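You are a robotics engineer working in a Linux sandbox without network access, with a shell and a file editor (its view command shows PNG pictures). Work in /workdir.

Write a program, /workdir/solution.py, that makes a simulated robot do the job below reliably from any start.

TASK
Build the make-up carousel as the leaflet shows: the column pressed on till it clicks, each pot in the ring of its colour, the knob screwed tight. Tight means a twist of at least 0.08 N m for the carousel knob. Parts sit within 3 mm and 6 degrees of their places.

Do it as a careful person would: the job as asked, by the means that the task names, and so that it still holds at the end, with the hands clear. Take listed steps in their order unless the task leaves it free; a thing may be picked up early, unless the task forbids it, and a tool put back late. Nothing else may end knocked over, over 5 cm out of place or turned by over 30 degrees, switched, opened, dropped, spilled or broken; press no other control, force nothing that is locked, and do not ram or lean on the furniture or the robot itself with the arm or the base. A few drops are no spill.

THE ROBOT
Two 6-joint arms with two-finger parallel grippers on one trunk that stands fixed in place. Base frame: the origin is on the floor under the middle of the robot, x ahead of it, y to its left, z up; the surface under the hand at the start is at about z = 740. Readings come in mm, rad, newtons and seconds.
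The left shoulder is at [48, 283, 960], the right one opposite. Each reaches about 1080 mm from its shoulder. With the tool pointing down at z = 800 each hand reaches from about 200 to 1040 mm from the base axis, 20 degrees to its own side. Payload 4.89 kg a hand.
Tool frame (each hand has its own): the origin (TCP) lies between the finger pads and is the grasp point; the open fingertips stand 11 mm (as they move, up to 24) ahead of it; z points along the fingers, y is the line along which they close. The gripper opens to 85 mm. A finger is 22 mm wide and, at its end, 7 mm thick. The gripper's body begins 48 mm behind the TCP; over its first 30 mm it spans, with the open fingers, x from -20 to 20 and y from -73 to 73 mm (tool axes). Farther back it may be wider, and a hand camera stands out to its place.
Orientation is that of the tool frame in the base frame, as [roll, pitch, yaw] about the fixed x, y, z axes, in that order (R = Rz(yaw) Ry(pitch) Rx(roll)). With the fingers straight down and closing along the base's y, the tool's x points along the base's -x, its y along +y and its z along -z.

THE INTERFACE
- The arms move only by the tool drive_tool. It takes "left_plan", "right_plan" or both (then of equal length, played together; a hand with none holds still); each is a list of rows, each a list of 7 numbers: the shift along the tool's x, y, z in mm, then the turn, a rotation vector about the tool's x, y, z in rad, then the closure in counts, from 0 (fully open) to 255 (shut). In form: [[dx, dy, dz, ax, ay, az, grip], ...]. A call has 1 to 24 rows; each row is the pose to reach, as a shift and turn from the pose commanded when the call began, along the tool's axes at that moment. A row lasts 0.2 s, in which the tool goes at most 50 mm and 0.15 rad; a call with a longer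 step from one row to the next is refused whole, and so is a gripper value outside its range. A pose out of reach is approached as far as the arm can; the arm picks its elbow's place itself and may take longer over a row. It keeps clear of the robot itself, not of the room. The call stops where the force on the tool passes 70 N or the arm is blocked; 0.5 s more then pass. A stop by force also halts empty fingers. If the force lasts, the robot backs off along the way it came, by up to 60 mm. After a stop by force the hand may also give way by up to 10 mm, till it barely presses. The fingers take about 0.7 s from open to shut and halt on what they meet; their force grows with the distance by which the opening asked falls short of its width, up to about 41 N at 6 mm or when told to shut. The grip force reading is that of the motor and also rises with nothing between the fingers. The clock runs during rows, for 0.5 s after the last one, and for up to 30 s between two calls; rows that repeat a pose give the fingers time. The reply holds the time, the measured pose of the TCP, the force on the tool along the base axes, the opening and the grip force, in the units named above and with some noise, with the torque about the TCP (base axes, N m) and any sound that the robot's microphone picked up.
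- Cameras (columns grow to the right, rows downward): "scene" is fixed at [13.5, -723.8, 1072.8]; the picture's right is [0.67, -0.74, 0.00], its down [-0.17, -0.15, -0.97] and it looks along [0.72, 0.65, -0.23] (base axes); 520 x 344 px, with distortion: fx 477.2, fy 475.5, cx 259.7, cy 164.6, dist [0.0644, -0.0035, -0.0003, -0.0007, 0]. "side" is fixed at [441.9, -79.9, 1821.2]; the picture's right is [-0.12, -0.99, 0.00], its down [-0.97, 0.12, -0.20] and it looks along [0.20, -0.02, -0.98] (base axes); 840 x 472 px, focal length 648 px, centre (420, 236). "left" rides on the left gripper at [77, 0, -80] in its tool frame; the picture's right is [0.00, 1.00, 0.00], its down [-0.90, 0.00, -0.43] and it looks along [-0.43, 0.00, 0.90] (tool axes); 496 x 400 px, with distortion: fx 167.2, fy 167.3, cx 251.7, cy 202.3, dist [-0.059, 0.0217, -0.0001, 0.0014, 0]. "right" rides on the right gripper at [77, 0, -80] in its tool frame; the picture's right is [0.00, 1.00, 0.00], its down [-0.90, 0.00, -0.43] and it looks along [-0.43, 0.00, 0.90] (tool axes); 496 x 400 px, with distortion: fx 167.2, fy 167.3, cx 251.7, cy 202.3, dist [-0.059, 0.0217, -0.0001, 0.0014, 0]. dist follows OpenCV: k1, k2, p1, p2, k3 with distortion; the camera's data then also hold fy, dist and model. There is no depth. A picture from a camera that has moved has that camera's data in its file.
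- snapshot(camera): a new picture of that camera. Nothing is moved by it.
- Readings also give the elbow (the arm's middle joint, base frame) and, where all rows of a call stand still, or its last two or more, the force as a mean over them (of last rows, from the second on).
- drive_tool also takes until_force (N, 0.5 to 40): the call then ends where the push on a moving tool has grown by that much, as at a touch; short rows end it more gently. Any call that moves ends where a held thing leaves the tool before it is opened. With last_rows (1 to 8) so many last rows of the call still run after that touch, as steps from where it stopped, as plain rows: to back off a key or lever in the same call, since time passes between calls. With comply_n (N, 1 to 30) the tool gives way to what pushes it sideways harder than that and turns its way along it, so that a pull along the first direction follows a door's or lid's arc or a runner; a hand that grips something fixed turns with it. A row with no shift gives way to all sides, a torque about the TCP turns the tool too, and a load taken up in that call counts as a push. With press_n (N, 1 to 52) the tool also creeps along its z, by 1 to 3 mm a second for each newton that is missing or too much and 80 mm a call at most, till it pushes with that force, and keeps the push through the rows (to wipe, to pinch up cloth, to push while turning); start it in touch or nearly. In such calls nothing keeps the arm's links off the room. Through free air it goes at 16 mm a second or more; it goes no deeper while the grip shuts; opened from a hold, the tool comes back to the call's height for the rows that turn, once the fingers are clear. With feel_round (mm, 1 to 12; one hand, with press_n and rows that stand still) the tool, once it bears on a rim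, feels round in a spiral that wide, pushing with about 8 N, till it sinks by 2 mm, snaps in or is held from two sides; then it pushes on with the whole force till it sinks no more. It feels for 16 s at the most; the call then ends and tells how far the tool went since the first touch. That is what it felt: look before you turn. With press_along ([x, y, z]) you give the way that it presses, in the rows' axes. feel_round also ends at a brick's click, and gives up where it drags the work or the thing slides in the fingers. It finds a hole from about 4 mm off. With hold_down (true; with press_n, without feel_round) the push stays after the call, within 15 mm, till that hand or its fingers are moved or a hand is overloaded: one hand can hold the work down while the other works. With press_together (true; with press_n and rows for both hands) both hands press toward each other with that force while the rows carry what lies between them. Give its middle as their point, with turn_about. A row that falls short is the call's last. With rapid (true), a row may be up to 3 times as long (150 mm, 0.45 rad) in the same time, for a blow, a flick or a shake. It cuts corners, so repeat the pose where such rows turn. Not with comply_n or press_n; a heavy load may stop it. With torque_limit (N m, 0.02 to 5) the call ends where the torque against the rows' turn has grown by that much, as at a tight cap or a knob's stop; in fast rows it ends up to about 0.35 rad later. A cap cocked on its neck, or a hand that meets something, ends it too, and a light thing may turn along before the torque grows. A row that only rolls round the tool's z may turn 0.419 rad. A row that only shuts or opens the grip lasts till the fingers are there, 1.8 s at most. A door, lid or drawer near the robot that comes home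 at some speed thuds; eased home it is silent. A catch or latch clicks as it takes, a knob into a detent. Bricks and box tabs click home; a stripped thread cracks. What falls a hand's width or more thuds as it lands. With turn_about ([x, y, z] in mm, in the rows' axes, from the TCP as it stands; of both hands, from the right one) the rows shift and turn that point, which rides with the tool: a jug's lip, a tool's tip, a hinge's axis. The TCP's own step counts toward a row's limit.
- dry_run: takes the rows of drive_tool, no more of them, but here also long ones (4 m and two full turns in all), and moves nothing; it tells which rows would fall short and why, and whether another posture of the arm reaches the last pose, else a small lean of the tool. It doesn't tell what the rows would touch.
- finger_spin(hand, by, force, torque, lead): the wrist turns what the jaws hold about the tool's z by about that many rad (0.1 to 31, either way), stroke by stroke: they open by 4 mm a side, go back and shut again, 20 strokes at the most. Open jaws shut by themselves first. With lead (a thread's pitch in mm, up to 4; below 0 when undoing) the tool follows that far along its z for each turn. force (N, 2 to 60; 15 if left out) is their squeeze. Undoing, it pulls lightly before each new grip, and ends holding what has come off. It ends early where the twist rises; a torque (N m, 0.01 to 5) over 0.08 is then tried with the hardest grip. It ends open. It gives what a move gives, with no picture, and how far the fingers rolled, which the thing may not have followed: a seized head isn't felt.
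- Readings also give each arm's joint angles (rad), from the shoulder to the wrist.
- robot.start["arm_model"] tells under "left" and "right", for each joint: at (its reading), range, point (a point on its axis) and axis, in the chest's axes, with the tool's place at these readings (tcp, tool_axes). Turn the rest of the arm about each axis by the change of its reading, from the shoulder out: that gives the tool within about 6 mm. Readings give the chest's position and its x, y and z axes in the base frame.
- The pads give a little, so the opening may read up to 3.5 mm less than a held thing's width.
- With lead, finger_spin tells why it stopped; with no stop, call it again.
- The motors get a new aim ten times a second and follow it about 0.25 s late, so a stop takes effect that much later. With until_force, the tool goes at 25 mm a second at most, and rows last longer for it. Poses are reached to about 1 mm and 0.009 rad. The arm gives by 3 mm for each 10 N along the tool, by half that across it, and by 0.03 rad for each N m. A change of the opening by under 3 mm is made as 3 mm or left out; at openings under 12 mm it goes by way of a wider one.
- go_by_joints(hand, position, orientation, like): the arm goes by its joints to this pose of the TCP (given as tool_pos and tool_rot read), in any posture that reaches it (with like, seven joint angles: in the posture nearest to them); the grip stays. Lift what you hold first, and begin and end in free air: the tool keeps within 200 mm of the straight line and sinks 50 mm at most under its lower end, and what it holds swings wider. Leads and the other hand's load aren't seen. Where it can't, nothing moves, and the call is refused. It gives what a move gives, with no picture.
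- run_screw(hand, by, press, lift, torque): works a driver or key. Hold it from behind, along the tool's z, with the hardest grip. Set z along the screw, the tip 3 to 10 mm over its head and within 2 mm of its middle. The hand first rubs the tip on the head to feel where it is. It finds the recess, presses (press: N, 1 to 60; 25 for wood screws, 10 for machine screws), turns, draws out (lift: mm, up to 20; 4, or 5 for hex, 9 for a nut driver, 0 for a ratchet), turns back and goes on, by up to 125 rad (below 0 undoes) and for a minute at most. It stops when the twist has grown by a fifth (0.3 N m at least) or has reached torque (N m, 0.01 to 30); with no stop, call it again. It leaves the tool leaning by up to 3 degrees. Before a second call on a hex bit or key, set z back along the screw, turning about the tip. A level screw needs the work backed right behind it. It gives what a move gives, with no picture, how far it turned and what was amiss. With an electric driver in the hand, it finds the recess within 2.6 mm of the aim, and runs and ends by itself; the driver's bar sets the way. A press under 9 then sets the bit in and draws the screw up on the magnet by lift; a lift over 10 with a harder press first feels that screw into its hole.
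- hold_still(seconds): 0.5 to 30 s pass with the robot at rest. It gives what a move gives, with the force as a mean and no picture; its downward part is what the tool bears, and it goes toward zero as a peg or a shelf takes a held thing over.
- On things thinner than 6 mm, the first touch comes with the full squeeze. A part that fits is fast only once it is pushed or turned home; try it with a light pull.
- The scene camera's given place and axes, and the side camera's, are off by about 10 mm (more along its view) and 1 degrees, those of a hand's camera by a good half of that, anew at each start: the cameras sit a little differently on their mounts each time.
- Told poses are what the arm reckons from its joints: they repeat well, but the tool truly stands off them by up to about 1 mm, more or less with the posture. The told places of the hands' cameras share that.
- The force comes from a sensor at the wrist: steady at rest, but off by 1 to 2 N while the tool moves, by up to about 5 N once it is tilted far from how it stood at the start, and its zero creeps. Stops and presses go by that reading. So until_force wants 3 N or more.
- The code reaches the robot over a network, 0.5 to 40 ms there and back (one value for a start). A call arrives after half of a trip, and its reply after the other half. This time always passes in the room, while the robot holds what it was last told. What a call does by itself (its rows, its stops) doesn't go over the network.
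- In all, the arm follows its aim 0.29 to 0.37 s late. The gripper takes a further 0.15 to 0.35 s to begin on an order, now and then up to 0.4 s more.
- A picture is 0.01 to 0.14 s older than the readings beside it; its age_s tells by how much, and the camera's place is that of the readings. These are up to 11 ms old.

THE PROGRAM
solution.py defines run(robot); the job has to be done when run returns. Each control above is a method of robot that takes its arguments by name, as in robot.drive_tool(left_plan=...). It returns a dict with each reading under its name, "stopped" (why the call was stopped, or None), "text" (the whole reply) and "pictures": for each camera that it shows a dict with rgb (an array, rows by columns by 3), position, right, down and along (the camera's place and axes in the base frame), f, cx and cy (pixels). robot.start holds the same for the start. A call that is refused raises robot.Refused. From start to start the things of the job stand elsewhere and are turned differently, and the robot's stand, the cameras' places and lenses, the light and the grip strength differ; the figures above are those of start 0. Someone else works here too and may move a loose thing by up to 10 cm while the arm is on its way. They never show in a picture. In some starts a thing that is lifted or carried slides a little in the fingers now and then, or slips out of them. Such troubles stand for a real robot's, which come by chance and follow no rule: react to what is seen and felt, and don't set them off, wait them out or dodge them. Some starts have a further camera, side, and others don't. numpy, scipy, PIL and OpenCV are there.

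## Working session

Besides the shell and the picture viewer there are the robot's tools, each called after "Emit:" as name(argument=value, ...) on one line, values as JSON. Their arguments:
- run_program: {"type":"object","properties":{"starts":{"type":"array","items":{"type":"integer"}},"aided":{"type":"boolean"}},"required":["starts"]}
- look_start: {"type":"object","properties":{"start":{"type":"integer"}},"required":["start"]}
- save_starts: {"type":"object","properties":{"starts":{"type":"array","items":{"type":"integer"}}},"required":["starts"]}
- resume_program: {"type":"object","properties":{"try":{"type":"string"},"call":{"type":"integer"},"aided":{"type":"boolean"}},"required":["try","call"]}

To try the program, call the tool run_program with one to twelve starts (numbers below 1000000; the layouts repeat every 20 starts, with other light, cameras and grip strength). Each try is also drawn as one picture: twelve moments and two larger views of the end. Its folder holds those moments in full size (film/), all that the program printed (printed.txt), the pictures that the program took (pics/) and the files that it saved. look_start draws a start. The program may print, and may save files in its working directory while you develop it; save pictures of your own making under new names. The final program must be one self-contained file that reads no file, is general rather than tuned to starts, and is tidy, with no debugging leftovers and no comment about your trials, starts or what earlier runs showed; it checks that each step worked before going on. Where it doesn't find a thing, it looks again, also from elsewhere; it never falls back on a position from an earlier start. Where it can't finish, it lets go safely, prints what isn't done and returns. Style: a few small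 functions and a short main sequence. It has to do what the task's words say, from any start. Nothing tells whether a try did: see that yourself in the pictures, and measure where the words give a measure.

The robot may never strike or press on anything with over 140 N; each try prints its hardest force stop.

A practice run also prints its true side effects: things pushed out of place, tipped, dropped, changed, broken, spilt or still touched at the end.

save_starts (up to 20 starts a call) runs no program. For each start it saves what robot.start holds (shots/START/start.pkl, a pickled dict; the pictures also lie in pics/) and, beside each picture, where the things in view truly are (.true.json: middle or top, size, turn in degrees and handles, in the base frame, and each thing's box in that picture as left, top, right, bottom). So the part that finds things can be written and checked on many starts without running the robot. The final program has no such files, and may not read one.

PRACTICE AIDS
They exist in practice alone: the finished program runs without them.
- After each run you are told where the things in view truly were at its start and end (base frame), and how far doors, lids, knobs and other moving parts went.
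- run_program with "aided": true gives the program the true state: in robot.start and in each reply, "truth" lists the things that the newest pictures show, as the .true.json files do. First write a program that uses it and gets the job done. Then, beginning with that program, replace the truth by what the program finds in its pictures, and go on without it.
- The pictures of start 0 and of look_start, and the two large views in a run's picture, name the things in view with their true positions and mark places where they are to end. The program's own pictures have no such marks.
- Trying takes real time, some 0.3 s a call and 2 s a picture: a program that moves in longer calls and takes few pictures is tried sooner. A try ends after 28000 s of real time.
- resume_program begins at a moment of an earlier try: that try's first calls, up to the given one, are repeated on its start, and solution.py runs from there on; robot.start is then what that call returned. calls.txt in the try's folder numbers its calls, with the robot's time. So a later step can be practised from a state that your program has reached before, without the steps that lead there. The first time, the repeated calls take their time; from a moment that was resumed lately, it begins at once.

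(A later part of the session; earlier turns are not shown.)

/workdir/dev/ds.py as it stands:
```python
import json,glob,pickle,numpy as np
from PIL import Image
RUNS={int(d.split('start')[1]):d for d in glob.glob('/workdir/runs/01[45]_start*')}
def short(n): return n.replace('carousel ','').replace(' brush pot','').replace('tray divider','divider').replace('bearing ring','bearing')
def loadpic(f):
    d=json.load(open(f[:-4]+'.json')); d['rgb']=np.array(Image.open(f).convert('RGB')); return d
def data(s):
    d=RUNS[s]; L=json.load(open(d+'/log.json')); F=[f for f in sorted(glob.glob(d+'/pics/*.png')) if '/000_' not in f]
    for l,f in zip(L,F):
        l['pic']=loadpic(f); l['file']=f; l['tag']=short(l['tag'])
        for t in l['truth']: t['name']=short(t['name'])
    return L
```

```bash
cd /workdir; cat src/f_table.py
```

```text
# ---------------------------------------------------------------- what is known of the table

GRIPS = {  # height at which a part is gripped, how far the fingertips pass it, and the width there
    "foot": (42, 9, 16), "bearing": (8, 4.5, 50), "large tray": (30, 4, 32), "divider": (38, 10, 4),
    "column": (95, 18, 14), "small tray": (38, 12, 26), "knob": (21, 7, 32),
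    **{pot: (SHAPES[pot].height - 10, 10, 2 * SHAPES[pot].radius) for pot in POTS},
}
SEATS = {  # what carries a part, and where on it
    "bearing": ("foot", (0, 0, 16)), "large tray": ("foot", (0, 0, 30)), "divider": ("large tray", (53, 0, 4)),
    "column": ("large tray", (0, 0, 34)), "small tray": ("large tray", (0, 0, 109)), "knob": ("small tray", (0, 0, 59)),
    **{pot: ("small tray", (RING_ORBIT, 0, 4)) for pot in POTS},
}
THREAD = 8
SLIDE = 9  # how far a part may slide down in the fingers and still be fitted
FLOORS = {"foot": 13, "large tray": 4, "small tray": 4}
AROUND = [pose(turn=angle * UP) for angle in np.arange(24) * np.pi / 12]


class Part:
    """A part of the kit. A hold is a pose of the tool in the part's frame."""

    def __init__(self, kind, place):
        self.kind, self.shape, self.place = kind, SHAPES[kind], place
        self.waist, self.bite, self.girth = GRIPS[kind]
        self.fitted = self.fallen = False

    @property
    def centre(self):
        return apply(self.place, self.shape.middle)

    def width(self, hold):
        return round(2 * abs(hold[:3, 1]) @ self.shape.half) if self.kind == "divider" else self.girth

    def waist_holds(self):
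        upward = self.place[2, :3]
        yaws = (0, np.pi) if self.kind == "divider" else np.arctan2(upward[1], upward[0]) + np.arange(24) * np.pi / 12
        for yaw, step, share in itertools.product(yaws, [0] if "tray" in self.kind else range(-11, 13), (1, 0.6, 0.3)):
            hold = downward(self.waist * UP, yaw, step * np.pi / 12) @ pose((share * self.bite - fingertip(self.girth)) * UP)
            if self.kind == "divider" or abs((self.place @ hold)[2, 1]) < 0.35:
                yield hold, 25 * (1 - share) + 4 * min(abs(step), 2)

    def edge_holds(self):
        """A divider that has fallen over is pinched by its ends with slanting fingers, or else square on by any edges."""
        face = np.sign(self.place[2, 1])
        for side, slant in itertools.product((-face, face), (0.8, 0.6, 1.0)):
            corner = downward((0, -1.2 * face, 30), side * face * np.pi / 2, side * slant)
            yield corner @ pose((-11 * side, 0, -fingertip(62))), 40
        for yaw, depth in itertools.product(AROUND[::6], (1.2, 5)):
            hold = pose(self.shape.middle, (face * np.pi / 2, 0, 0)) @ yaw
            yield hold @ pose((depth - fingertip(self.width(hold))) * UP), 50 - depth

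    def holds(self):
        """The holds that come from above, each with its drawbacks; most so if it can't stand the part upright."""
        fallen_over = self.kind == "divider" and abs(self.place[2, 1]) > 0.3
        for hold, cost in itertools.chain(self.waist_holds(), self.edge_holds() if fallen_over else ()):
            if from_above(self.place @ hold):
                yield hold, cost + 12 * (np.pi - lean_of(self.place @ hold)) + 100 * (not from_above(hold))

    def rests_at(self, spot, hold):
        """Poses on the table at a spot: upright if the hold allows it, else lying."""
        axis = np.eye(3)[0] if self.kind == "divider" else hold[:3, 1]
        turns = [pose()] if from_above(hold) else [pose(turn=sign * np.pi / 2 * axis) for sign in (-1, 1)]
        rests = [shifted(turn, -apply(turn, self.shape.middle) * (1, 1, 0) - apply(turn, self.shape.cloud)[:, 2].min() * UP)
                 for turn in turns]
        return [pose(spot) @ yaw @ rest for rest in rests for yaw in AROUND]


class Relief:
    """A height map of what stands on the table."""

    def __init__(self, points):
        self.heights = {0: np.full((500, 700), TABLE, np.float32)}
        np.maximum.at(self.heights[0], self.cells(points), points[:, 2])

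    @staticmethod
    def cells(points):
        return tuple(np.clip(points[:, :2] / CELL + (0.5, 350.5), 0, (499, 699)).astype(int).T)

    def headroom(self, points, margin):
        """By how much the points are above everything that is within the margin of them sideways."""
        if margin not in self.heights:
            self.heights[margin] = cv2.dilate(self.heights[0], np.ones([2 * int(margin / CELL) + 1] * 2, np.uint8))
        return (points[:, 2] - self.heights[margin][self.cells(points)]).min()

    def crowding(self, points):
        """0 where the points are well clear, more the tighter it gets, infinite where they would touch."""
        if self.headroom(points, 3) < 1.5:
            return np.inf
        return sum(weight for margin, weight in ((6, 25), (9, 12), (15, 6), (24, 3)) if self.headroom(points, margin) < 1.5)


class Table:
    """The parts board, the leaflet behind it and the parts, at first as far views show them."""

    def __init__(self, views):
        self.board, self.half = find_board(views)
        self.low, self.high = self.board[:2, 3] - (390, 560), self.board[:2, 3] + (185, 560)
        leaflet = floor_grid((185, -225), (400, 225), 0).reshape(-1, 3)
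        leaflet[:, 2] = 1.4 * (leaflet[:, 0] - 185)
        felt = floor_grid(-self.half, self.half, FELT - TABLE).reshape(-1, 3)
        self.fixed = apply(self.board, np.vstack([leaflet, felt]))
        self.parts, self.rings = [], {}
        for kind in SHAPES:
            count = 4 if kind == "divider" else 1
            spots = self.spots(kind, views, self.low, self.high, count=4)
            if kind == "column":  # only its shape tells it from the knob
                spots.sort(key=lambda spot: -slide(SHAPES[kind], pose(spot), views, 14)[1])
            self.parts += [Part(kind, pose((*spot[:2], FELT))) for spot in (spots + [self.board[:3, 3]] * 4)[:count]]
        self.holders = [part.centre for part in self.parts if part.kind in ("divider", "column")]

    def __getitem__(self, kind):
        return next(part for part in self.parts if part.kind == kind)

    def spots(self, kind, views, low, high, level=TABLE + 5, count=3):
        """Likely places of a part, apart from those of other parts that look like it."""
        taken = [(part.centre, 0.75 * part.shape.radius + 6) for part in self.parts if COLOURS.get(part.kind) == COLOURS.get(kind)
                 and (part.fitted and kind in COLOURS or not part.fitted and part.kind != kind)]
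        return likely_spots(kind, views, np.maximum(low, self.low), np.minimum(high, self.high), level, taken, count)

    def fitted(self):
        return [part for part in self.parts if part.fitted]

    def deck(self):
        """The topmost wide part of the carousel."""
        return [part for part in self.fitted() if part.kind in FLOORS][-1]

    def blockers(self, part=None):
        return [(other.shape, other.place) for other in self.fitted() if other is not part]

    def lookalikes(self, part):
        return [other for other in self.parts if other is not part and COLOURS.get(other.kind) == COLOURS.get(part.kind)]

    def twin_at(self, part, place):
        """Another part of the same kind that is known to be at this place, or None."""
        return next((other for other in self.lookalikes(part) if other.kind == part.kind
                     and np.linalg.norm(other.centre - apply(place, part.shape.middle)) < 10), None)

    def relocate(self, part, place):
        """Note where a loose part was found; parts of one kind may stand in for each other."""
        twin = self.twin_at(part, place)
        if twin:
            twin.place, twin.fallen = part.place, part.fallen
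        part.place = place

    def let_fall(self, part):
        """Take it that a part has come down on whatever is below it."""
        room = self.relief(part).headroom(apply(part.place, part.shape.cloud), 3)
        part.place = shifted(part.place, -max(room, 0) * UP)

    def move_carousel(self, motion):
        for part in self.fitted():
            part.place = motion @ part.place

    def seats(self, part):
        """The poses in which a part is in its place."""
        carrier, offset = SEATS[part.kind]
        base = self[carrier].place
        if part.kind == "divider":
            others = np.array([other.centre for other in self.parts if other.kind == "divider" and other is not part])
            slot = max((base @ yaw @ pose(offset) for yaw in AROUND[::6]), key=lambda slot: min(40, *apart(slot[:3, 3], others)))
            return [slot, slot @ AROUND[12]]
        return [base @ pose(turn=self.rings.get(part.kind, 0) * UP) @ pose(offset) @ yaw for yaw in AROUND]

    def in_seat(self, part):
        """Whether a loose part has been found right in its place."""
        offsets = [step_of(relative(seat, part.place)) for seat in self.seats(part)]
        return any(np.linalg.norm(off[:3]) < 3 and np.linalg.norm(off[3:5]) < 0.06 and abs(off[5]) < 0.14 for off in offsets)

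    def follow_turn(self, views, load=()):
        """The trays turn freely: see how far they have. Gives that motion."""
        deck, angle = self.deck(), 0
        if deck.kind == "large tray":
            angle = slot_angle(deck.place, views)
        if deck.kind == "small tray":
            pieces = [(RINGS[pot], self.seats(self[pot])[0]) for pot in POTS]
            pieces += [(part.shape, part.place) for part in self.fitted() if part.kind in POTS]
            angle = swivel(deck.place, pieces, views, self.blockers() + list(load))
        motion = turned(deck.place, angle)
        self.move_carousel(motion)
        return motion

    def read_rings(self, views):
        """Tell the small tray's rings by their colours, and turn its frame along with them."""
        tray = self["small tray"]
        angles = ring_angles(tray.place, views)
        self.move_carousel(turned(tray.place, angles["teal"]))
        self.rings = {pot: angle - angles["teal"] for pot, angle in angles.items()}

    def relief(self, without=None):
        return Relief(np.vstack([self.fixed] + [apply(part.place, part.shape.cloud) for part in self.parts if part is not without]))

    def levels(self, spot):
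        """Heights of the surfaces near a spot that a loose part may rest on."""
        return [TABLE + 5] + [part.place[2, 3] + FLOORS[part.kind] for part in self.fitted()
                              if part.kind in FLOORS and apart(part.centre, spot) < part.shape.radius + 40]

    def inside_board(self, points):
        return (self.half - abs(apply(np.linalg.inv(self.board), points)[..., :2])).min(-1)

    def free_spot(self, part, hands):
        """The place nearest to a part where it can stand level, with room round it and in easy reach."""
        grid = np.vstack([floor_grid(self.low + 90, self.high - 60, TABLE)[::3, ::3].reshape(-1, 3), part.centre])
        inside = self.inside_board(grid)
        grid[:, 2] = np.where(inside > 0, FELT, TABLE)
        wanted = 122 if part.kind == "foot" else part.shape.radius + 90
        others = [(other.centre, other.shape.radius - 30 * (other.kind == "bearing" and part.kind == "foot"))
                  for other in self.parts if other is not part and not (other.fitted and part.fitted)]
        gaps = np.min([apart(grid, centre) - radius for centre, radius in others + [(at, 15) for at in self.holders]], 0)
        reach = np.array([apart(grid, hand.base) for hand in hands])
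        cost = apart(grid, part.centre) + 8 * (wanted - gaps).clip(0) + 4 * (abs(reach - 700) - 90).clip(0).sum(0)
        cost += 30 * (part.shape.radius + 35 * (part.kind != "foot") - abs(inside + 12)).clip(0)
        cost[-1] -= 80 * (part.kind == "foot")
        return grid[cost.argmin()]
```

```bash
cd /workdir; cat src/g_job.py
```

```text
# ---------------------------------------------------------------- the job

def seen(part, place, views, blockers=(), clearly=0.22):
    """Whether the pictures show the part at this place."""
    tinted = part.kind not in COLOURS or colour_share(part.kind, place, views, blockers) > 0.4
    return tinted and support(part.shape, place, views, blockers).mean() > clearly


def settled(part, place, views):
    """A loose part's pose, using that one which stands upright on the table or the felt has a known height."""
    ground = min((TABLE, FELT), key=lambda height: abs(height - place[2, 3]))
    if lean_of(place) < min(0.06, 2 / part.shape.radius) and abs(ground - place[2, 3]) < 3:
        upright = pose((*apply(place, part.shape.middle)[:2], ground), turn_of(place) * UP)
        return refine(part.shape, upright, views, (3, 3, 0, 0, 0, 0.1), spans=(2, 1.5))
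    return refine(part.shape, place, views, (3, 3, 1, 0.05, 0.05, 0.05), spans=(2, 1.5))


class Builder:
    def __init__(self, robot):
        self.robot = robot
        self.hands = [Hand(robot, "left"), Hand(robot, "right")]
        self.table = self.sighted_by = None

    # ------------------------------------------------------------ moving

    def other(self, hand):
        return self.hands[hand is self.hands[0]]

    def travel(self, hand, target):
        """Bring a hand to a pose, with the other one out of its way."""
        other = self.other(hand)
        if apart(other.aim[:3, 3], other.home[:3, 3]) > 20:
            self.cross(other, other.home)
        self.cross(hand, target)

    def cross(self, hand, target):
        """Go up, across and down, clear of everything on the table."""
        corners = hand.route(target)
        height = max(hand.aim[2, 3], target[2, 3])
        if self.table:
            relief, cloud = self.table.relief(hand.load), hand.cloud()
            for (start, end), share in itertools.product(zip(corners, corners[1:]), np.linspace(0, 1, 17)):
                tool = between(start, end, share)
                height = max(height, tool[2, 3] + 15 - relief.headroom(apply(tool, cloud), 36 if hand.load else 60))
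        hand.go(*[hand.within_reach(shifted(corner, (height - corner[2, 3]) * UP)) for corner in corners], target)

    def ranked(self, hand, choices, relief):
        """Of (tool pose, opening, cost, tag) choices, the tags of those with room and in reach, best first."""
        costs = [cost + relief.crowding(apply(tool, hand_cloud(opening))) + np.linalg.norm(turn_of(relative(hand.home, tool)))
                 for tool, opening, cost, _ in choices]
        for index in np.argsort(costs):
            tool, *_, tag = choices[index]
            if costs[index] < np.inf and hand.reaches(tool, shifted(tool, 70 * UP)):
                yield tag

    def hands_for(self, spot):
        return sorted(self.hands, key=lambda hand: apart(hand.base, spot) - 30 * (hand is self.sighted_by))

    # ------------------------------------------------------------ looking

    def view_from(self, hand, tool):
        if self.table:
            tool = shifted(tool, max(0, 25 - self.table.relief(hand.load).headroom(apply(tool, hand.cloud()), 24)) * UP)
        self.travel(hand, hand.within_reach(tool))
        return hand.view()

    def look_round(self, hand, spot, height=915):
        hand.set_opening(85, wait=False)
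        return [self.view_from(hand, downward((spot[0] + dx, spot[1] + dy, height)))
                for dx, dy in ((-20, -70 * hand.side), (110, 0), (-20, 70 * hand.side))]

    def survey(self):
        """Pictures of the whole table."""
        views = []
        for hand in self.hands:
            own = [self.view_from(hand, downward((x, hand.side * y - 40, 1000)))
                   for x, y in ((540, 330), (770, 330), (770, 40), (540, 40))]
            hand.white[:] = colour_cast(own)
            views += own
        return views

    def calibrate(self, hand, spot):
        """Find how the hand's camera sits on its mount, from views of the foot from all sides."""
        views = self.look_round(hand, spot, 890)
        for yaw, tilt in ((1.5, 0), (0.7, -0.35), (0, 0), (-0.7, 0.4), (-1.5, 0)):
            tool = downward((0, 0, 925), yaw, tilt)
            eye, ray = apply(tool, (77, 0, -80)), tool[:3, :3] @ (-0.25, 0, 0.97)
            views.append(self.view_from(hand, shifted(tool, (spot - eye + ray * (eye[2] - FELT - 10) / ray[2]) * (1, 1, 0))))
        shape, hand.mount[:] = SHAPES["foot"], 0
        place = refine(shape, pose(spot), views, (20, 20, 5, 0.05, 0.05, 0), spans=(14, 12, 8, 5, 3, 2, 1.5), mount=hand.mount)
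        if min(support(shape, place, [view]).mean() for view in views) < 0.35:
            hand.mount[:] = 0
            raise Trouble(f"the {hand.name} camera doesn't show the foot clearly")

    def get_ready(self):
        """Find the board and the parts, and calibrate the cameras."""
        views = self.survey()
        self.table = Table(views)
        for hand in self.hands[::-1]:
            self.calibrate(hand, self.table["foot"].place[:3, 3])
        self.table = Table(views)

    def fits_near(self, part, spot, views):
        """The poses near a spot in which the pictures show such a part, each with its evidence."""
        kind, guesses, shown = part.kind, [], False
        for level in self.table.levels(spot):
            guesses = self.table.spots(kind, views, spot[:2] - 140, spot[:2] + 140, level, 6 if kind == "divider" else 3)
            for guess in sorted(guesses, key=lambda guess: apart(guess, spot) * (kind == "divider")):
                fit = best_fit(kind, usual_rests(kind, guess), views, {"column": 30, "divider": 24}.get(kind, 14))
                if seen(part, fit[0], views):
                    yield fit
                    shown |= seen(part, fit[0], views, clearly=0.45)
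                    if not part.fallen:
                        break
        if part.fallen or not shown:
            others = [(other.shape, other.place) for other in self.table.lookalikes(part)]
            for guess in [spot] + guesses:
                fit = best_fit(kind, fallen_rests(kind, np.r_[guess[:2], spot[2]], views, others), views, 8)
                if seen(part, fit[0], views, clearly=0.3):
                    yield fit

    def recognise(self, part, spot, views):
        """The pose of a loose part near a spot, or None. Its twins only count if it doesn't show itself."""
        fits = [(self.table.twin_at(part, place), evidence, place) for place, evidence in self.fits_near(part, spot, views)]
        fits = [(evidence * (0.4 if twin else 1), place) for twin, evidence, place in fits if not (twin and twin.fitted)]
        return max(fits, key=lambda fit: fit[0])[1] if fits else None

    def guesses(self, part):
        yield from (part.centre, part.centre)
        yield from self.table.spots(part.kind, self.survey(), self.table.low, self.table.high)
        if self.table.fitted():
            yield self.table.deck().centre

    def find(self, part):
        """Look for a loose part where it was last, then all over the table. Gives the close views of it."""
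        if part.fallen:
            self.table.let_fall(part)
        for spot in self.guesses(part):
            for _ in range(3):
                views = self.look_round(self.hands_for(spot)[0], spot, max(915, spot[2] + 70))
                place = self.recognise(part, spot, views)
                if place is None:
                    break
                self.table.relocate(part, settled(part, place, views))
                if apart(part.centre, spot) < 35:
                    return views
                spot = part.centre
        raise Trouble(f"the {part.kind} is not to be found")

    def sight(self, hand):
        """Measure with this hand's camera where the carousel stands and how it is turned. Gives the views."""
        deck, self.sighted_by = self.table.deck(), None
        top = max(part.place[2, 3] + part.shape.height for part in self.table.fitted())
        for _ in range(3):
            views = self.look_round(hand, deck.centre, max(880, top + 45))
            blockers = self.table.blockers(deck)
            place, _ = slide(deck.shape, deck.place, views, 8, blockers)
            place[2, 3] = deck.place[2, 3]
            place = refine(deck.shape, place, views, (4, 4, 0, 0, 0, 0), blockers)
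            if all(seen(deck, place, [view], blockers) for view in views):
                self.table.move_carousel(pose(place[:3, 3] - deck.place[:3, 3]))
                if deck.kind == "small tray":
                    self.table.read_rings(views)
                self.table.follow_turn(views)
                self.sighted_by = hand
                return views
            for spot in self.table.spots(deck.kind, views, place[:2, 3] - 150, place[:2, 3] + 150, place[2, 3], 1):
                self.table.move_carousel(pose(spot - deck.place[:3, 3]))
        raise Trouble("the carousel is not where it was")

    # ------------------------------------------------------------ picking up and putting down

    def goal_for(self, hand, part, hold, goals):
        """Of the poses that a part so held may go to, the one that suits the hand best, or None."""
        choices = [(goal @ hold, part.width(hold) + 12, 0, goal) for goal in goals if from_above(goal @ hold)]
        return next(self.ranked(hand, choices, self.table.relief(part)), None)

    def plan(self, part, goals):
        """A hand, hold and opening with which to take a part and bring it to one of its goals(hold), or None."""
        choices = [(part.place @ hold, part.width(hold) + play, cost + extra, (hold, part.width(hold) + play))
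                   for hold, cost in part.holds() for play, extra in ((18, 0), (9, 30))]
        for hand in self.hands_for(part.centre):
            for hold, opening in self.ranked(hand, choices, self.table.relief(part)):
                if self.goal_for(hand, part, hold, goals(hold)) is not None:
                    return hand, hold, opening
        return None

    def pick(self, part, views, hand, hold, opening):
        """Take a last look from just above the part, then grip it."""
        back = pose((apply(np.linalg.inv(hold), part.shape.cloud)[:, 2].min() - fingertip(opening) - 14) * UP)
        hand.set_opening(opening, wait=False)
        self.travel(hand, part.place @ hold @ back)
        latest = hand.view()
        place = refine(part.shape, part.place, [latest], (3, 3, 0, 0, 0, 0.02))
        if not seen(part, place, [latest]) or apart(place[:3, 3], part.place[:3, 3]) > 4:
            raise Trouble(f"the {part.kind} is no longer where it was")
        part.place = settled(part, place, [view for view in views if seen(part, place, [view])] + [latest])
        hand.go(part.place @ hold @ back)
        if not hand.move(part.place @ hold, pace=4, until_force=5):
            raise Trouble(f"the fingers touched something beside the {part.kind}")
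        hand.set_opening(0)
        if abs(hand.opening - part.width(hold)) > 3.5:
            raise Trouble(f"the fingers didn't close on the {part.kind}")
        hand.load, hand.hold, hand.gripped, hand.clicked, part.fallen = part, hold, hand.opening, False, False

    def carry(self, hand, goal):
        """Bring the held part over a goal."""
        part = hand.load
        rise = max(25, SLIDE + 5 - self.table.relief(part).headroom(apply(goal, part.shape.cloud), 9))
        self.travel(hand, shifted(goal, rise * UP) @ hand.hold)

    def lower(self, hand, goal, force):
        """Let the held part down to a goal till it bears with this force. Gives how far above the goal that is."""
        target = goal @ hand.hold
        hand.go(shifted(target, (hand.aim - target)[2, 3] * UP))
        hand.move(shifted(target, -10 * UP), pace=3, until_force=force)
        return (hand.tool - target)[2, 3]

    def release(self, hand):
        part, hand.load = hand.load, None
        hand.set_opening(hand.gripped + 12)
        hand.go(hand.within_reach(shifted(hand.aim, (part.shape.height - part.waist + 45) * UP)))

    def put_down(self, hand, spot):
        """Set the held part down on the table: upright if the hold allows it, else lying."""
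        goals = hand.load.rests_at(spot, hand.hold)
        goal = self.goal_for(hand, hand.load, hand.hold, goals)
        if goal is None:
            goal = min(goals, key=lambda goal: np.linalg.norm(turn_of(relative(hand.tool, goal @ hand.hold))))
        self.carry(hand, goal)
        self.lower(hand, goal, 4)
        hand.load.place = hand.carried()
        self.release(hand)

    def move_aside(self, part, views, spot):
        plan = self.plan(part, lambda hold: part.rests_at(spot, hold))
        if plan is None:
            raise Trouble(f"there is no room to grip the {part.kind}")
        self.pick(part, views, *plan)
        self.put_down(plan[0], spot)

    def let_go(self):
        """Free both hands: what they hold is put on the table."""
        for hand in self.hands:
            if hand.load:
                hand.load.place = hand.carried()
                self.put_down(hand, self.table.free_spot(hand.load, [hand]))
            elif hand.closure == 255:
                hand.set_opening(hand.opening + 14)

    # ------------------------------------------------------------ the leaflet's steps

    def place_foot(self):
        """The foot has to stand level, with room round it for the trays."""
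        foot = self.table["foot"]
        views = self.find(foot)
        spot = self.table.free_spot(foot, self.hands)
        if apart(spot, foot.centre) > 1 or lean_of(foot.place) > 0.01:
            self.move_aside(foot, views, spot)
            self.find(foot)
        if lean_of(foot.place) > 0.01:
            raise Trouble("the foot doesn't stand level")
        foot.fitted = True

    def fetch(self, part):
        """Pick a part up for its seat; where it lies badly, it is first stood somewhere else.

        Gives the hand, or None for a part that turns out to be in its seat.
        """
        def seats(hold):
            return self.table.seats(part) if part.kind != "knob" or lean_of(hold) > 3.1 else []

        for _ in range(4):
            views, deck = self.find(part), self.table.deck()
            if part.kind != "column" and self.table.in_seat(part):
                return None
            covers = "tray" in part.kind and apart(part.centre, deck.centre) < part.shape.radius + deck.shape.radius
            plan = None if covers or lean_of(part.place) > 0.5 else self.plan(part, seats)
            if plan:
                if self.sighted_by is not plan[0]:
                    self.sight(plan[0])
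                self.pick(part, views, *plan)
                return plan[0]
            self.move_aside(part, views, self.table.free_spot(part, self.hands_for(part.centre)[:1]))
            self.sighted_by = None
        raise Trouble(f"the {part.kind} doesn't stay upright")

    def insert(self, hand):
        """Let the held part down into its seat, feeling for the way in if it bears on a rim. Gives the seat."""
        part = hand.load
        seat = self.goal_for(hand, part, hand.hold, self.table.seats(part))
        if seat is None:
            raise Trouble(f"there is no room to fit the {part.kind}")
        self.carry(hand, seat)
        if part.kind in POTS:
            seat = self.table.follow_turn([hand.view()], [(part.shape, hand.carried())]) @ seat
        shallow = part.kind in ("knob", *POTS)
        gap = self.lower(hand, seat, 4 if shallow else 7)
        if gap > (3 if shallow else SLIDE):
            hand.press(10, feel_round=4)
            hand.move(shifted(hand.aim, -(gap + 5) * UP), pace=3, until_force=5)
            gap = (hand.carried() - seat)[2, 3]
        if not -5 < gap < SLIDE:
            raise Trouble(f"the {part.kind} doesn't go into its place")
        return seat

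    def press_home(self, hand):
        for force in (20, 30, 40, 52):
            if not hand.clicked:
                hand.press(force)
        if not hand.clicked:
            raise Trouble("the column doesn't click")

    def check_seat(self, part, hand):
        """Look whether a fitted part shows clearly in its place, and no higher."""
        views, blockers = self.sight(hand), self.table.blockers(part)
        level = refine(part.shape, part.place, views, (1, 1, 0, 0, 0, 0.02), blockers, spans=(2, 1.5))
        free = refine(part.shape, slide(part.shape, part.place, views, 4, blockers)[0], views, (3, 3, 2, 0.05, 0.05, 0.05), blockers)
        return seen(part, level, views, blockers, 0.33) and apply(free, part.shape.middle)[2] < part.centre[2] + 4

    def fit(self, part):
        """Put a part in its place, unless it is there already, and check it."""
        hand = self.sighted_by or self.hands[0]
        if not part.fitted:
            hand = self.fetch(part)
            if hand is None:
                part.fitted, part.fallen = True, False
                return
            part.place = self.insert(hand)
            if part.kind == "column":
                self.press_home(hand)
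            if part.kind == "knob":
                hand.spin(2 * np.pi)
                part.place = shifted(part.place, -PITCH * UP)
            part.fitted = True
            self.release(hand)
        if not self.check_seat(part, hand) and part.kind != "column":
            part.fitted, part.fallen = False, True
            raise Trouble(f"the {part.kind} doesn't sit right")

    def approach_column(self, helper):
        """Swing a hand level, beside the carousel. Gives its way in to the column between the trays."""
        middle = self.table["column"].place[:3, 3] + 46 * UP
        self.cross(helper, helper.home)
        for skew in (0.15, 0.35, 0.6, 0):
            toward = unit((middle - helper.base) * (1, 1, 0)) @ pose(turn=-helper.side * skew * UP)[:3, :3]
            grip = frame(middle - 10 * toward, [UP, np.cross(toward, UP), toward])
            way = [shifted(grip, 140 * UP - 150 * toward), shifted(grip, -115 * toward), grip]
            if all(helper.solve(tool, WRIST_LEVEL) is not None for tool in way) and helper.swing(way[0], WRIST_LEVEL):
                return way
        raise Trouble("the column is out of the other hand's reach")

    def screw_tight(self):
        """One hand holds the column, which would turn along, while the other turns the knob till it is tight."""
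        knob = self.table["knob"]
        hand = self.sighted_by or self.hands[0]
        helper = self.other(hand)
        knob.place = shifted(self.table.seats(knob)[0], -THREAD * UP)
        grip = downward(knob.place[:3, 3] + (knob.waist - knob.bite + fingertip(knob.girth)) * UP)
        self.sight(helper)
        way = self.approach_column(helper)
        try:
            helper.set_opening(50, wait=False)
            helper.go(way[1])
            helper.go(way[2], pace=5, until_force=6)
            helper.set_opening(0)
            hand.set_opening(knob.girth + 16, wait=False)
            self.cross(hand, shifted(grip, 40 * UP))
            hand.go(grip, pace=4, until_force=5)
            tight = any(hand.spin(10) and hand.tighten(0.18) for _ in range(8))
        finally:
            hand.set_opening(knob.girth + 16)
            self.cross(hand, hand.home)
            helper.set_opening(50)
            helper.move(way[1], way[0])
            helper.swing(helper.home, ELBOW_UP)
        if not (tight and self.check_seat(knob, hand)):
            raise Trouble("the knob is not screwed tight")

    def withdraw(self):
        for hand in self.hands:
            self.cross(hand, hand.home)

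    def keep_trying(self, step, *arguments):
        """Run a step, several times if need be. True once it has worked."""
        for _ in range(6):
            try:
                self.let_go()
                step(*arguments)
                return True
            except (Trouble, self.robot.Refused) as trouble:
                print(f"Trouble: {trouble}.")
                self.sighted_by = None
        return False


def run(robot):
    builder = Builder(robot)
    built = (builder.keep_trying(builder.get_ready)
             and builder.keep_trying(builder.place_foot)
             and all(builder.keep_trying(builder.fit, part) for part in builder.table.parts[1:])
             and builder.keep_trying(builder.screw_tight)
             and all(builder.keep_trying(builder.fit, builder.table[pot]) for pot in POTS))
    builder.keep_trying(builder.withdraw)
    if built:
        print("The carousel is built.")
    else:
        missing = [part.kind for part in builder.table.parts if not part.fitted] if builder.table else SHAPES
        print(f"Not done: the knob is not screwed tight. Parts not fitted: {', '.join(missing) or 'none'}.")
```

```bash
cd /workdir; cat dev/dbg.py dev/drop.py dev/lg.sh dev/rec.py dev/show.py; ls runs | tail -30; nproc; free -g
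```

```text
# ======== DEBUG (not part of the final program)
import time as _time, traceback as _tb, warnings as _w, pickle as _pk
_w.filterwarnings("ignore")
np.set_printoptions(precision=1, suppress=True, linewidth=220)
_S = dict(truth=[], t=0, pics=[], calls=0, b=None, t0=_time.time(), tc={}, views=[])
def _short(n): return n.replace('carousel ', '').replace(' brush pot', '').replace('tray divider', 'divider').replace('bearing ring', 'bearing')
_print = print
def _log(*a):
    with open('log.txt', 'a') as f: _print(f"[{_S['calls']:4d} {_S['t']:6.1f}]", *a, file=f)
def print(*a): _log('PRINT', *a); _print(f"[{_S['calls']}]", *a)
def _terr(part, place=None):
    place = part.place if place is None else place
    c = apply(place, part.shape.middle); tt = [t for t in _S['truth'] if _short(t['name']) == part.kind]
    if not tt: return f"at {c} lean {np.degrees(lean_of(place)):.1f}"
    t = min(tt, key=lambda t: np.linalg.norm(t['centre'] - c))
    return f"at {c} lean {np.degrees(lean_of(place)):.1f} ERR {c - t['centre']} tt {t['tilt']} yaw {t['yaw']}"
class _Robot:
    def __init__(s, r): s._r = r; s.start = r.start; s.Refused = r.Refused
    def __getattr__(s, name):
        f = getattr(s._r, name)
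        def g(**k):
            _S['calls'] += 1; t0 = _time.time()
            try: r = f(**k)
            except s.Refused as e:
                _log('REFUSED', name, e); raise
            _S['tc'][name] = _S['tc'].get(name, 0) + _time.time() - t0
            _S['t'] = r.get('time_s', _S['t'])
            if name == 'snapshot': _S['truth'] = r.get('truth') or []
            else:
                ex = [l[:150] for l in r['text'].split('\n') if l and not l.startswith(('left_', 'right_', 'chest', 'time_s', 'left joints', 'right joints'))]
                ex = [l for l in ex if 'changed by as much as was asked' not in l]
                if ex: _log('   reply', name, ex, *([np.array(r[q[:-5] + '_tool_pos']) for q in k if q.endswith('_plan')]))
            return r
        return g
def _wrap(cls, name, after=None, before=None):
    f = getattr(cls, name)
    def g(self, *a, **k):
        if before: before(self, *a, **k)
        r = f(self, *a, **k)
        if after: after(r, self, *a, **k)
        return r
    setattr(cls, name, g)
def _sup(part, views, bl=()): return [round(float(support(part.shape, part.place, [v], bl).mean()), 2) for v in views]
def _view(r, h):
    b = _S['b']
    _S['pics'].append(dict(call=_S['calls'], hand=h.name, tool=h.tool, opening=float(h.opening), mount=h.mount.copy(), white=h.white.copy(), truth=_S['truth'],
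        load=h.load.kind if h.load else None, hold=h.hold, parts=[(p.kind, p.place, p.fitted) for p in b.table.parts] if b.table else [], fallen=[p.fallen for p in b.table.parts] if b.table else [], board=(b.table.board, b.table.half, b.table.holders) if b.table else None, rings=dict(b.table.rings) if b.table else {}))
def _sighted(r, b, h):
    _S['views'] = r; d = b.table.deck()
    _log('sighted', h.name, d.kind, _terr(d), 'turn %.1f' % np.degrees(turn_of(d.place)[2]), _sup(d, r, b.table.blockers(d)))
def _hold(r, b, h, goal):
    if not h.robot.start.get('truth'): return
    h.view(); m = h.load.shape.middle; nom = h.carried()
    tt = [t for t in _S['truth'] if _short(t['name']) == h.load.kind]
    if not tt: return
    slid = apply(np.linalg.inv(h.tool), min((t['centre'] for t in tt), key=lambda c: np.linalg.norm(c - apply(nom, m)))) - apply(np.linalg.inv(h.hold), m)
    _log('hold', 'SLID' if np.linalg.norm(slid) > 2 else 'kept', slid, _terr(h.load, nom))
_wrap(Hand, 'view', _view)
_wrap(Builder, '__init__', lambda r, b, robot: _S.update(b=b))
_wrap(Builder, 'calibrate', lambda r, b, h, spot: _log('calibrated', h.name, h.mount))
_wrap(Builder, 'get_ready', lambda r, b: _log('stock', b.table.board[:2, 3], ' '.join('%s %.0f,%.0f' % (p.kind, *p.centre[:2]) for p in b.table.parts)))
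_wrap(Builder, 'fit', before=lambda b, p: _log('==== fit', p.kind))
_wrap(Builder, 'check_seat', lambda r, b, p, h: _log('checked', r, p.kind, _terr(p), _sup(p, _S['views'], b.table.blockers(p))))
_wrap(Builder, 'find', lambda r, b, p: _log('found', p.kind, _terr(p), _sup(p, r)))
_wrap(Builder, 'sight', _sighted)
_wrap(Table, 'follow_turn', lambda r, t, v, load=(): load and _log('turned by %.1f' % np.degrees(turn_of(r)[2]), 'now %.1f' % np.degrees(turn_of(t.deck().place)[2]), _terr(t.deck())))
_wrap(Builder, 'move_aside', before=lambda b, p, v, spot: _log('move aside', p.kind, spot))
_wrap(Builder, 'pick', lambda r, b, p, v, h, hold, o: _log('picked', h.name, p.kind, _terr(p), 'open', h.opening, 'steep %.0f' % (180 - np.degrees(lean_of(h.tool))), 'F', h.reading('contact_force')))
_wrap(Builder, 'carry', _hold)
_wrap(Builder, 'lower', lambda r, b, h, goal, *a, **k: _log('lowered gap %.1f' % r, 'goal', goal[:3, 3], 'off', (h.carried())[:2, 3] - goal[:2, 3], 'F', h.reading('contact_force')))
_wrap(Hand, 'press', lambda r, h, force, *a, **k: _log('pressed', force, k, h.tool[:3, 3], h.reading('contact_force')))
_wrap(Hand, 'spin', lambda r, h, *a: _log('spun', r, h.tool[:3, 3], h.reading('contact_force')))
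_wrap(Hand, 'tighten', lambda r, h, *a: _log('tightened', r, h.reading('wrist_torque')[2], 'yaw %.2f' % np.arctan2(-h.tool[0, 1], h.tool[1, 1]), 'helper', _S['b'].other(h).opening, _S['b'].other(h).reading('contact_force')))
_wrap(Builder, 'approach_column', lambda r, b, h: _log('helper swung', h.reading('joint angles')))
_run = run
def run(robot):
    try: _run(_Robot(robot))
    except Exception: print(_tb.format_exc()[-700:])
    _log('END real %.0f s' % (_time.time() - _S['t0']), 'cpu %.0f' % _time.process_time(), {k: round(v) for k, v in _S['tc'].items()})
    _pk.dump(_S['pics'], open('pics.pkl', 'wb'))

# ======== DROP TEST (not part of the final program)
_rng = np.random.default_rng()
_D = dict(armed=False, done=set())
def _arm(r, b, p, v, h, hold, o):
    if id(p) not in _D['done']:
        _D['done'].add(id(p)); _D['armed'] = _rng.random() < {'foot': 0.3, 'bearing': 0.2, 'divider': 0.3}.get(p.kind, 0.5)
_wrap(Builder, 'pick', _arm)
_drive = Hand.drive
def _dropping(h, steps, **o):
    if _D['armed'] and h.load and not o and len(steps) > 5:
        _D['armed'] = False
        k = int(_rng.integers(3, min(len(steps) - 1, 14) + 1)); wide = int(255 * max(0, 1 - (h.gripped + 12) / 85))
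        rows = [[*map(float, s), wide if i >= k - 2 else 255] for i, s in enumerate(steps[:k + 1])]
        h.read(h.robot.drive_tool(**{f"{h.name}_plan": rows}))
        _log('DROPPED', h.load.kind, 'row', k, 'of', len(steps), h.tool[:3, 3])
        return _drive(h, np.zeros((1, 6)))
    return _drive(h, steps, **o)
Hand.drive = _dropping
Builder.screw_tight = lambda b: None
POTS_CHECKED = True
#!/bin/bash
grep -a -v -E "sighted|hold kept|calibrated|stock|checked True|turned by -?0\.|lowered gap -?[01]\.|found .* ERR \[ ?-?[01]\.[0-9 ] +-?[01]\.[0-9 ] +-?[01]\.|picked .* ERR \[ ?-?[01]\.[0-9 ] +-?[01]\.[0-9 ] +-?[01]\.|fingers rolled: 10|spun False" runs/$1/log.txt | cut -c1-${2:-190}
exec(open('/workdir/dev/lab.py').read())
import re
def record(run):
    d=glob.glob(f'/workdir/runs/{run}*')[0]; L=pickle.load(open(d+'/pics.pkl','rb')); out={}
    F=[f for f in sorted(glob.glob(d+'/pics/*.png'),key=lambda f:int(f.split('/')[-1].split('_')[0])) if '/000_' not in f]
    for l,f in zip(L,F):
        l['file']=f
        for t in l['truth']: t['name']=short(t['name'])
        out[l['call']]=l
    return out
def V(l): return View(loadpic(l['file']),l['mount'],l['white'],l['tool'],l['opening'])
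def tr(l,kind): return [t for t in l['truth'] if t['name']==kind]
def events(run,pat):
    d=glob.glob(f'/workdir/runs/{run}*')[0]
    return [(int(x[1:5]),x[14:].strip()) for x in open(d+'/log.txt') if x[0]=='[' and re.search(pat,x)]
def last(R,call,n=3): return [R[k] for k in sorted(R) if k<=call][-n:]
def mktable(l,board=None):
    T=Table.__new__(Table); T.parts=[]; T.rings=l.get('rings',{})
    for k,p,f in l['parts']:
        q=Part(k,p); q.fitted=f; T.parts.append(q)
    T.low,T.high=np.array([260,-680.]),np.array([1000,600.]); T.fixed=np.zeros((0,3)); T.holders=[]
    return T
class _R: start=pickle.load(open('/workdir/shots/0/start.pkl','rb')); Refused=KeyError
def mkbuilder(l):
    b=Builder(_R); b.table=mktable(l); return b
def runs(prefix): return sorted(d.split('/')[-1] for d in glob.glob(f'/workdir/runs/{prefix}*'))
_mk=mktable
def mktable(l):
    T=_mk(l)
    for p,f in zip(T.parts,l.get('fallen',[])): p.fallen=f
    if l.get('board'):
        T.board,T.half,T.holders=l['board']; T.low,T.high=T.board[:2,3]-(390,560),T.board[:2,3]+(185,560)
        T.fixed=apply(T.board,floor_grid(-T.half,T.half,8).reshape(-1,3))
    return T
exec(open('/workdir/dev/rec.py').read())
# usage: run:call:kind[:which view] ... ; draws the program's estimate (taken from the next record) on the picture
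ims=[]
for a in sys.argv[1:]:
    run,call,kind,*w=a.split(':'); R=record(run); call=int(call)
    nxt=R[min([k for k in R if k>call] or [max(R)])]
    ps=[p for k,p,f in nxt['parts'] if k==kind and not f][:1]
    for l in [last(R,call)[int(i)] for i in (w[0] if w else '012')]:
        v=V(l)
        ims.append(overlay(v,[(SHAPES[kind],ps[0])],half=70,sc=3))
sheet(ims,4,'/workdir/v.png')
019_start0
019_start111
019_start21
019_start42
019_start66
019_start88
020_start120
020_start129
020_start134
020_start138
020_start141
020_start150
020_start155
020_start159
020_start162
020_start172
020_start176
020_start193
021_start200
021_start203
021_start204
021_start205
021_start206
021_start207
021_start208
021_start209
021_start211
021_start214
021_start217
021_start218
2
               total        used        free      shared  buff/cache   available
Mem:               3           0           3           0           0           3
Swap:              0           0           0
```

View /workdir/start0/pics/000_side.png

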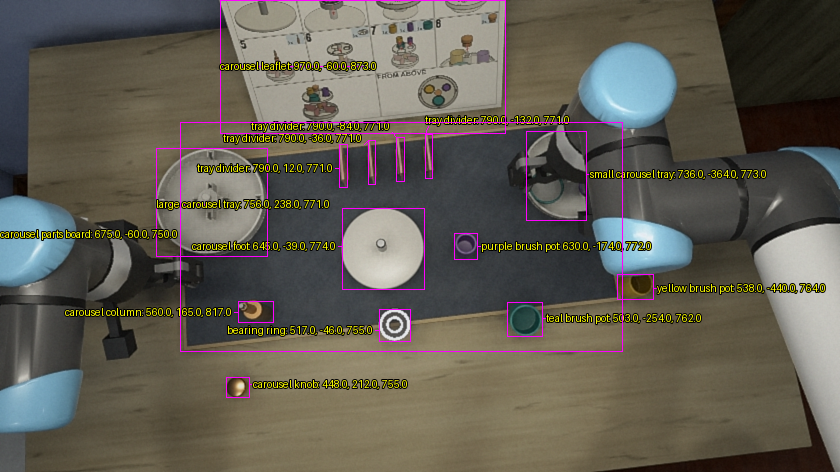

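```bash
cd /workdir; cat dev/lab.py | head -40; for r in 205 217; do echo "--- $r"; grep -a -n -B6 -A6 "didn't close" runs/021_start$r/log.txt | cut -c1-230 | head -60; done
```

```text
import sys,glob,time
sys.path.insert(0,'/workdir/dev')
from ds import *
for _f in sorted(glob.glob('/workdir/src/[a-y]_*.py')): exec(compile(open(_f).read(),_f,'exec'))
np.set_printoptions(precision=2,suppress=True,linewidth=200)
def toolof(l):
    T=np.eye(4); T[:3,:3]=l['R']; T[:3,3]=l['p']; return T
def mkview(l,mounts): return View(l['pic'],mounts[l['hand']],mounts.get(l['hand']+'w',np.ones(3)),toolof(l),l['opening'])
def overlay(view,items,half=None,sc=4,blockers=(),centre=None):
    P=[view.trace(s,p,blockers)[1] for s,p in items]
    if centre is None: centre=view.project(apply(items[0][1],items[0][0].middle))
    c=np.round(centre).astype(int)
    if half is None: half=40
    im=cv2.getRectSubPix(np.ascontiguousarray(view.rgb),(2*half+1,2*half+1),(float(np.clip(c[0],0,495)),float(np.clip(c[1],0,399))))
    c=np.clip(c,0,[495,399])
    im=cv2.resize((255*(im/255.)**0.65).astype(np.uint8),None,fx=sc,fy=sc,interpolation=cv2.INTER_CUBIC)
    for pix in P:
        for u in (pix-c+half+0.5)*sc-0.5: cv2.circle(im,(int(round(u[0])),int(round(u[1]))),1,(255,0,0),-1)
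    return im
def sheet(ims,cols,out):
    h=max(i.shape[0] for i in ims); w=max(i.shape[1] for i in ims)
    W=np.zeros((h*((len(ims)+cols-1)//cols),w*cols,3),np.uint8)
    for k,i in enumerate(ims): W[k//cols*h:k//cols*h+i.shape[0],k%cols*w:k%cols*w+i.shape[1]]=i
    Image.fromarray(W).save(out)
def truepose(t):
    c=np.array(t['centre']); return pose(c-[0,0,t['size'][2]/2],np.radians(t['yaw'])*UP)
--- 205
51-[ 216  344.0] DROPPED divider row 9 of 22 [696.1 -75.5 895.4]
52-[ 217  345.2] PRINT Trouble: the divider slipped out of the fingers.
53-[ 218  346.5] ==== fit divider
54-[ 224  353.3] found divider at [721.7 -83.2 750.1] lean 89.9 ERR [-0.3 -0.2  0.1] tt 90 yaw -21.0 [0.78, 0.9, 0.84]
55-[ 224  353.3] move aside divider [674.5 111.2 748. ]
56-[ 229  373.4]    reply drive_tool ['stops so far: 1, the hardest at 70 N', 'stopped in row 1 (right hand): the force on the tool passed its limit at 70 N (the readings are from after the stop); the commanded pose is now the me'
57:[ 229  373.4] PRINT Trouble: the fingers didn't close on the divider.
58-[ 230  374.6]    reply drive_tool ['stops so far: 1, the hardest at 70 N'] [721.2 -84.1 775.1]
59-[ 230  374.6] ==== fit divider
60-[ 231  377.4]    reply drive_tool ['stops so far: 1, the hardest at 70 N'] [702.  -12.9 914.7]
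61-[ 233  379.7]    reply drive_tool ['stops so far: 1, the hardest at 70 N'] [831.7 -83.2 915.1]
62-[ 235  381.6]    reply drive_tool ['stops so far: 1, the hardest at 70 N'] [ 701.9 -153.3  915.2]
63-[ 236  381.6] found divider at [728.2 -65.6 749.7] lean 88.9 ERR [-0.8  0.4 -0.3] tt 90 yaw -23.0 [0.84, 0.91, 0.84]
64-[ 236  381.6] move aside divider [674.5 111.2 748. ]
65-[ 237  389.1]    reply drive_tool ['stops so far: 1, the hardest at 70 N'] [728.8 -65.  783.8]
66-[ 239  390.5]    reply drive_tool ['stops so far: 1, the hardest at 70 N'] [728.7 -64.9 784. ]
67-[ 240  392.4]    reply drive_tool ['stops so far: 1, the hardest at 70 N'] [729.  -65.5 770.3]
68-[ 241  394.5]    reply drive_tool ['stops so far: 1, the hardest at 70 N', 'stopped in row 1 (right hand): the held thing left the tool; the commanded pose is now the measured one'] [729.8 -63.8 775. ]
69:[ 241  394.5] PRINT Trouble: the fingers didn't close on the divider.
70-[ 242  395.8]    reply drive_tool ['stops so far: 1, the hardest at 70 N'] [729.8 -63.7 775.2]
71-[ 242  395.8] ==== fit divider
72-[ 243  398.7]    reply drive_tool ['stops so far: 1, the hardest at 70 N'] [708.8   4.7 914.6]
73-[ 245  401.0]    reply drive_tool ['stops so far: 1, the hardest at 70 N'] [837.7 -65.9 914.2]
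74-[ 247  403.4]    reply drive_tool ['stops so far: 1, the hardest at 70 N'] [ 708.4 -135.8  914.7]
75-[ 248  403.4] found divider at [722.  -80.8 750.1] lean 89.9 ERR [ 0.  -0.8  0.1] tt 90 yaw -24.0 [0.84, 0.85, 0.85]
76-[ 248  403.4] move aside divider [674.5 111.2 748. ]
77-[ 249  410.9]    reply drive_tool ['stops so far: 1, the hardest at 70 N'] [722.6 -81.2 783.7]
78-[ 251  412.3]    reply drive_tool ['stops so far: 1, the hardest at 70 N'] [722.4 -81.1 783.9]
79-[ 252  414.2]    reply drive_tool ['stops so far: 1, the hardest at 70 N'] [722.7 -81.1 771.2]
80-[ 253  415.9]    reply drive_tool ['stops so far: 1, the hardest at 70 N'] [723.  -80.7 775.1]
81:[ 253  415.9] PRINT Trouble: the fingers didn't close on the divider.
82-[ 254  417.5]    reply drive_tool ['stops so far: 1, the hardest at 70 N'] [722.8 -80.7 775.6]
83-[ 254  417.5] ==== fit divider
84-[ 255  420.4]    reply drive_tool ['stops so far: 1, the hardest at 70 N'] [701.4 -10.6 910.6]
85-[ 257  422.8]    reply drive_tool ['stops so far: 1, the hardest at 70 N'] [831.6 -80.8 911.6]
86-[ 259  425.1]    reply drive_tool ['stops so far: 1, the hardest at 70 N'] [ 702.4 -151.2  913. ]
87-[ 260  425.1] found divider at [723.  -78.4 749.9] lean 89.1 ERR [ 0.  -0.4 -0.1] tt 90 yaw -23.0 [0.84, 0.88, 0.84]
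--- 217
41-[ 195  322.9] picked right divider at [898.2 -67.8 771. ] lean 0.0 ERR [0.2 0.2 0. ] tt 0 yaw -1.0 open 4.1 steep 15 F [-1.   0.7  1.3]
42-[ 196  325.6] DROPPED divider row 9 of 14 [631.1 -77.8 893.8]
43-[ 197  326.9] PRINT Trouble: the divider slipped out of the fingers.
44-[ 198  328.2] ==== fit divider
45-[ 216  377.3] found divider at [810.  -22.  750.1] lean 87.8 ERR [ 0.  -0.   0.1] tt 90 yaw 88.0 [0.81, 0.94, 0.66]
46-[ 216  377.3] move aside divider [545.1  99.  740. ]
47:[ 221  401.6] PRINT Trouble: the fingers didn't close on the divider.
48-[ 222  403.4] ==== fit divider
49-[ 223  405.9] PRINT Trouble: the right hand was stopped on its way.
50-[ 223  405.9] ==== fit divider
51-[ 229  411.4] found divider at [809.8 -22.1 750.4] lean 88.2 ERR [-0.2 -0.1  0.4] tt 90 yaw 88.0 [0.82, 0.93, 0.65]
52-[ 229  411.4] move aside divider [545.1  99.  740. ]
53:[ 234  434.0] PRINT Trouble: the fingers didn't close on the divider.
54-[ 235  435.8] ==== fit divider
55-[ 236  438.3] PRINT Trouble: the right hand was stopped on its way.
56-[ 236  438.3] ==== fit divider
57-[ 242  443.8] found divider at [810.  -22.1 750.3] lean 87.4 ERR [ 0.  -0.1  0.3] tt 90 yaw 88.0 [0.8, 0.92, 0.7]
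58-[ 242  443.8] move aside divider [545.1  99.  740. ]
59-[ 247  467.6]    reply drive_tool ['stops so far: 1, the hardest at 70 N', 'stopped in row 1 (right hand): the force on the tool passed its limit at 70 N (the readings are from after the stop); the commanded pose is now the me'
60:[ 247  467.6] PRINT Trouble: the fingers didn't close on the divider.
61-[ 248  469.4]    reply drive_tool ['stops so far: 1, the hardest at 70 N'] [810.7 -20.6 775.9]
62-[ 249  470.7]    reply drive_tool ['stops so far: 1, the hardest at 70 N'] [ 430.3  479.8 1050.5]
63-[ 250  476.0]    reply drive_tool ['stops so far: 1, the hardest at 70 N'] [ 429.4 -476.8 1053.7]
64-[ 250  476.0] PRINT Not done: the knob is not screwed tight. Parts not fitted: divider, divider, column, small tray, yellow, purple, teal, knob.
65-[ 250  476.0] END real 825 s cpu 104 {'drive_tool': 590, 'snapshot': 72}
```

```bash
cd /workdir; ls dev; grep -l -i "resume\|base64" dev/* ; ls runs/021_start217; sed -n 212,226p runs/021_start217/calls.txt | cut -c1-200; sed -n 222,232p runs/021_start205/calls.txt | cut -c1-200; grep -a -h "picked .* divider .* lean [89]" runs/02*/log.txt | cut -c1-200
```

```text
base0.py
build.sh
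cal0.npy
cal1.py
crops.py
data
dbg.py
drop.py
ds.py
geo.py
kin.py
lab.py
lay.py
lg.sh
mont.py
ov1.py
rec.py
show.py
t_best.py
t_cal.py
t_cal2.py
t_check.py
t_col.py
t_fall.py
t_find.py
t_fit.py
t_hold.py
t_plan.py
t_rec.py
t_ring.py
t_room.py
t_site.py
t_slot.py
t_stock.py
t_stock2.py
t_table.py
t_white.py
calls.txt
film
film.png
log.txt
pics
pics.pkl
printed.txt
solution.py
212 373.5 s snapshot
213 375.3 s drive_tool
214 375.3 s snapshot
215 377.3 s drive_tool
216 377.3 s snapshot
217 396.2 s drive_tool
218 396.3 s snapshot
219 397.6 s drive_tool
220 399.3 s drive_tool
221 401.6 s drive_tool
222 403.4 s drive_tool
223 405.9 s drive_tool
224 407.6 s drive_tool
225 407.7 s snapshot
226 409.4 s drive_tool
222 351.0 s snapshot
223 353.3 s drive_tool
224 353.3 s snapshot
225 368.5 s drive_tool
226 368.5 s snapshot
227 369.9 s drive_tool
228 371.8 s drive_tool
229 373.4 s drive_tool
230 374.6 s drive_tool
231 377.4 s drive_tool
232 377.4 s snapshot
[ 265  438.3] picked right divider at [723.1 -78.5 750. ] lean 89.0 ERR [ 0.1 -0.5 -0. ] tt 90 yaw -23.0 open 46.0 steep 1 F [0.5 0.1 0.3]
[ 284  474.9] picked left divider at [675.2 112.1 750.9] lean 89.5 ERR [-0.8  1.1  0.9] tt 90 yaw 15.0 open 61.9 steep 32 F [-0.1 -0.1  3.2]
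[ 304  518.5] picked left divider at [628.   78.5 750.5] lean 89.8 ERR [0.  0.5 0.5] tt 90 yaw 117.0 open 61.9 steep 32 F [ 0.5 -0.3  0.7]
[ 218  378.0] picked right divider at [ 775.7 -105.   762.3] lean 90.4 ERR [-0.3  0.   0.3] tt 90 yaw 0.0 open 61.9 steep 33 F [-0.1 -3.1 -1. ]grep: dev/data: Is a directory
```

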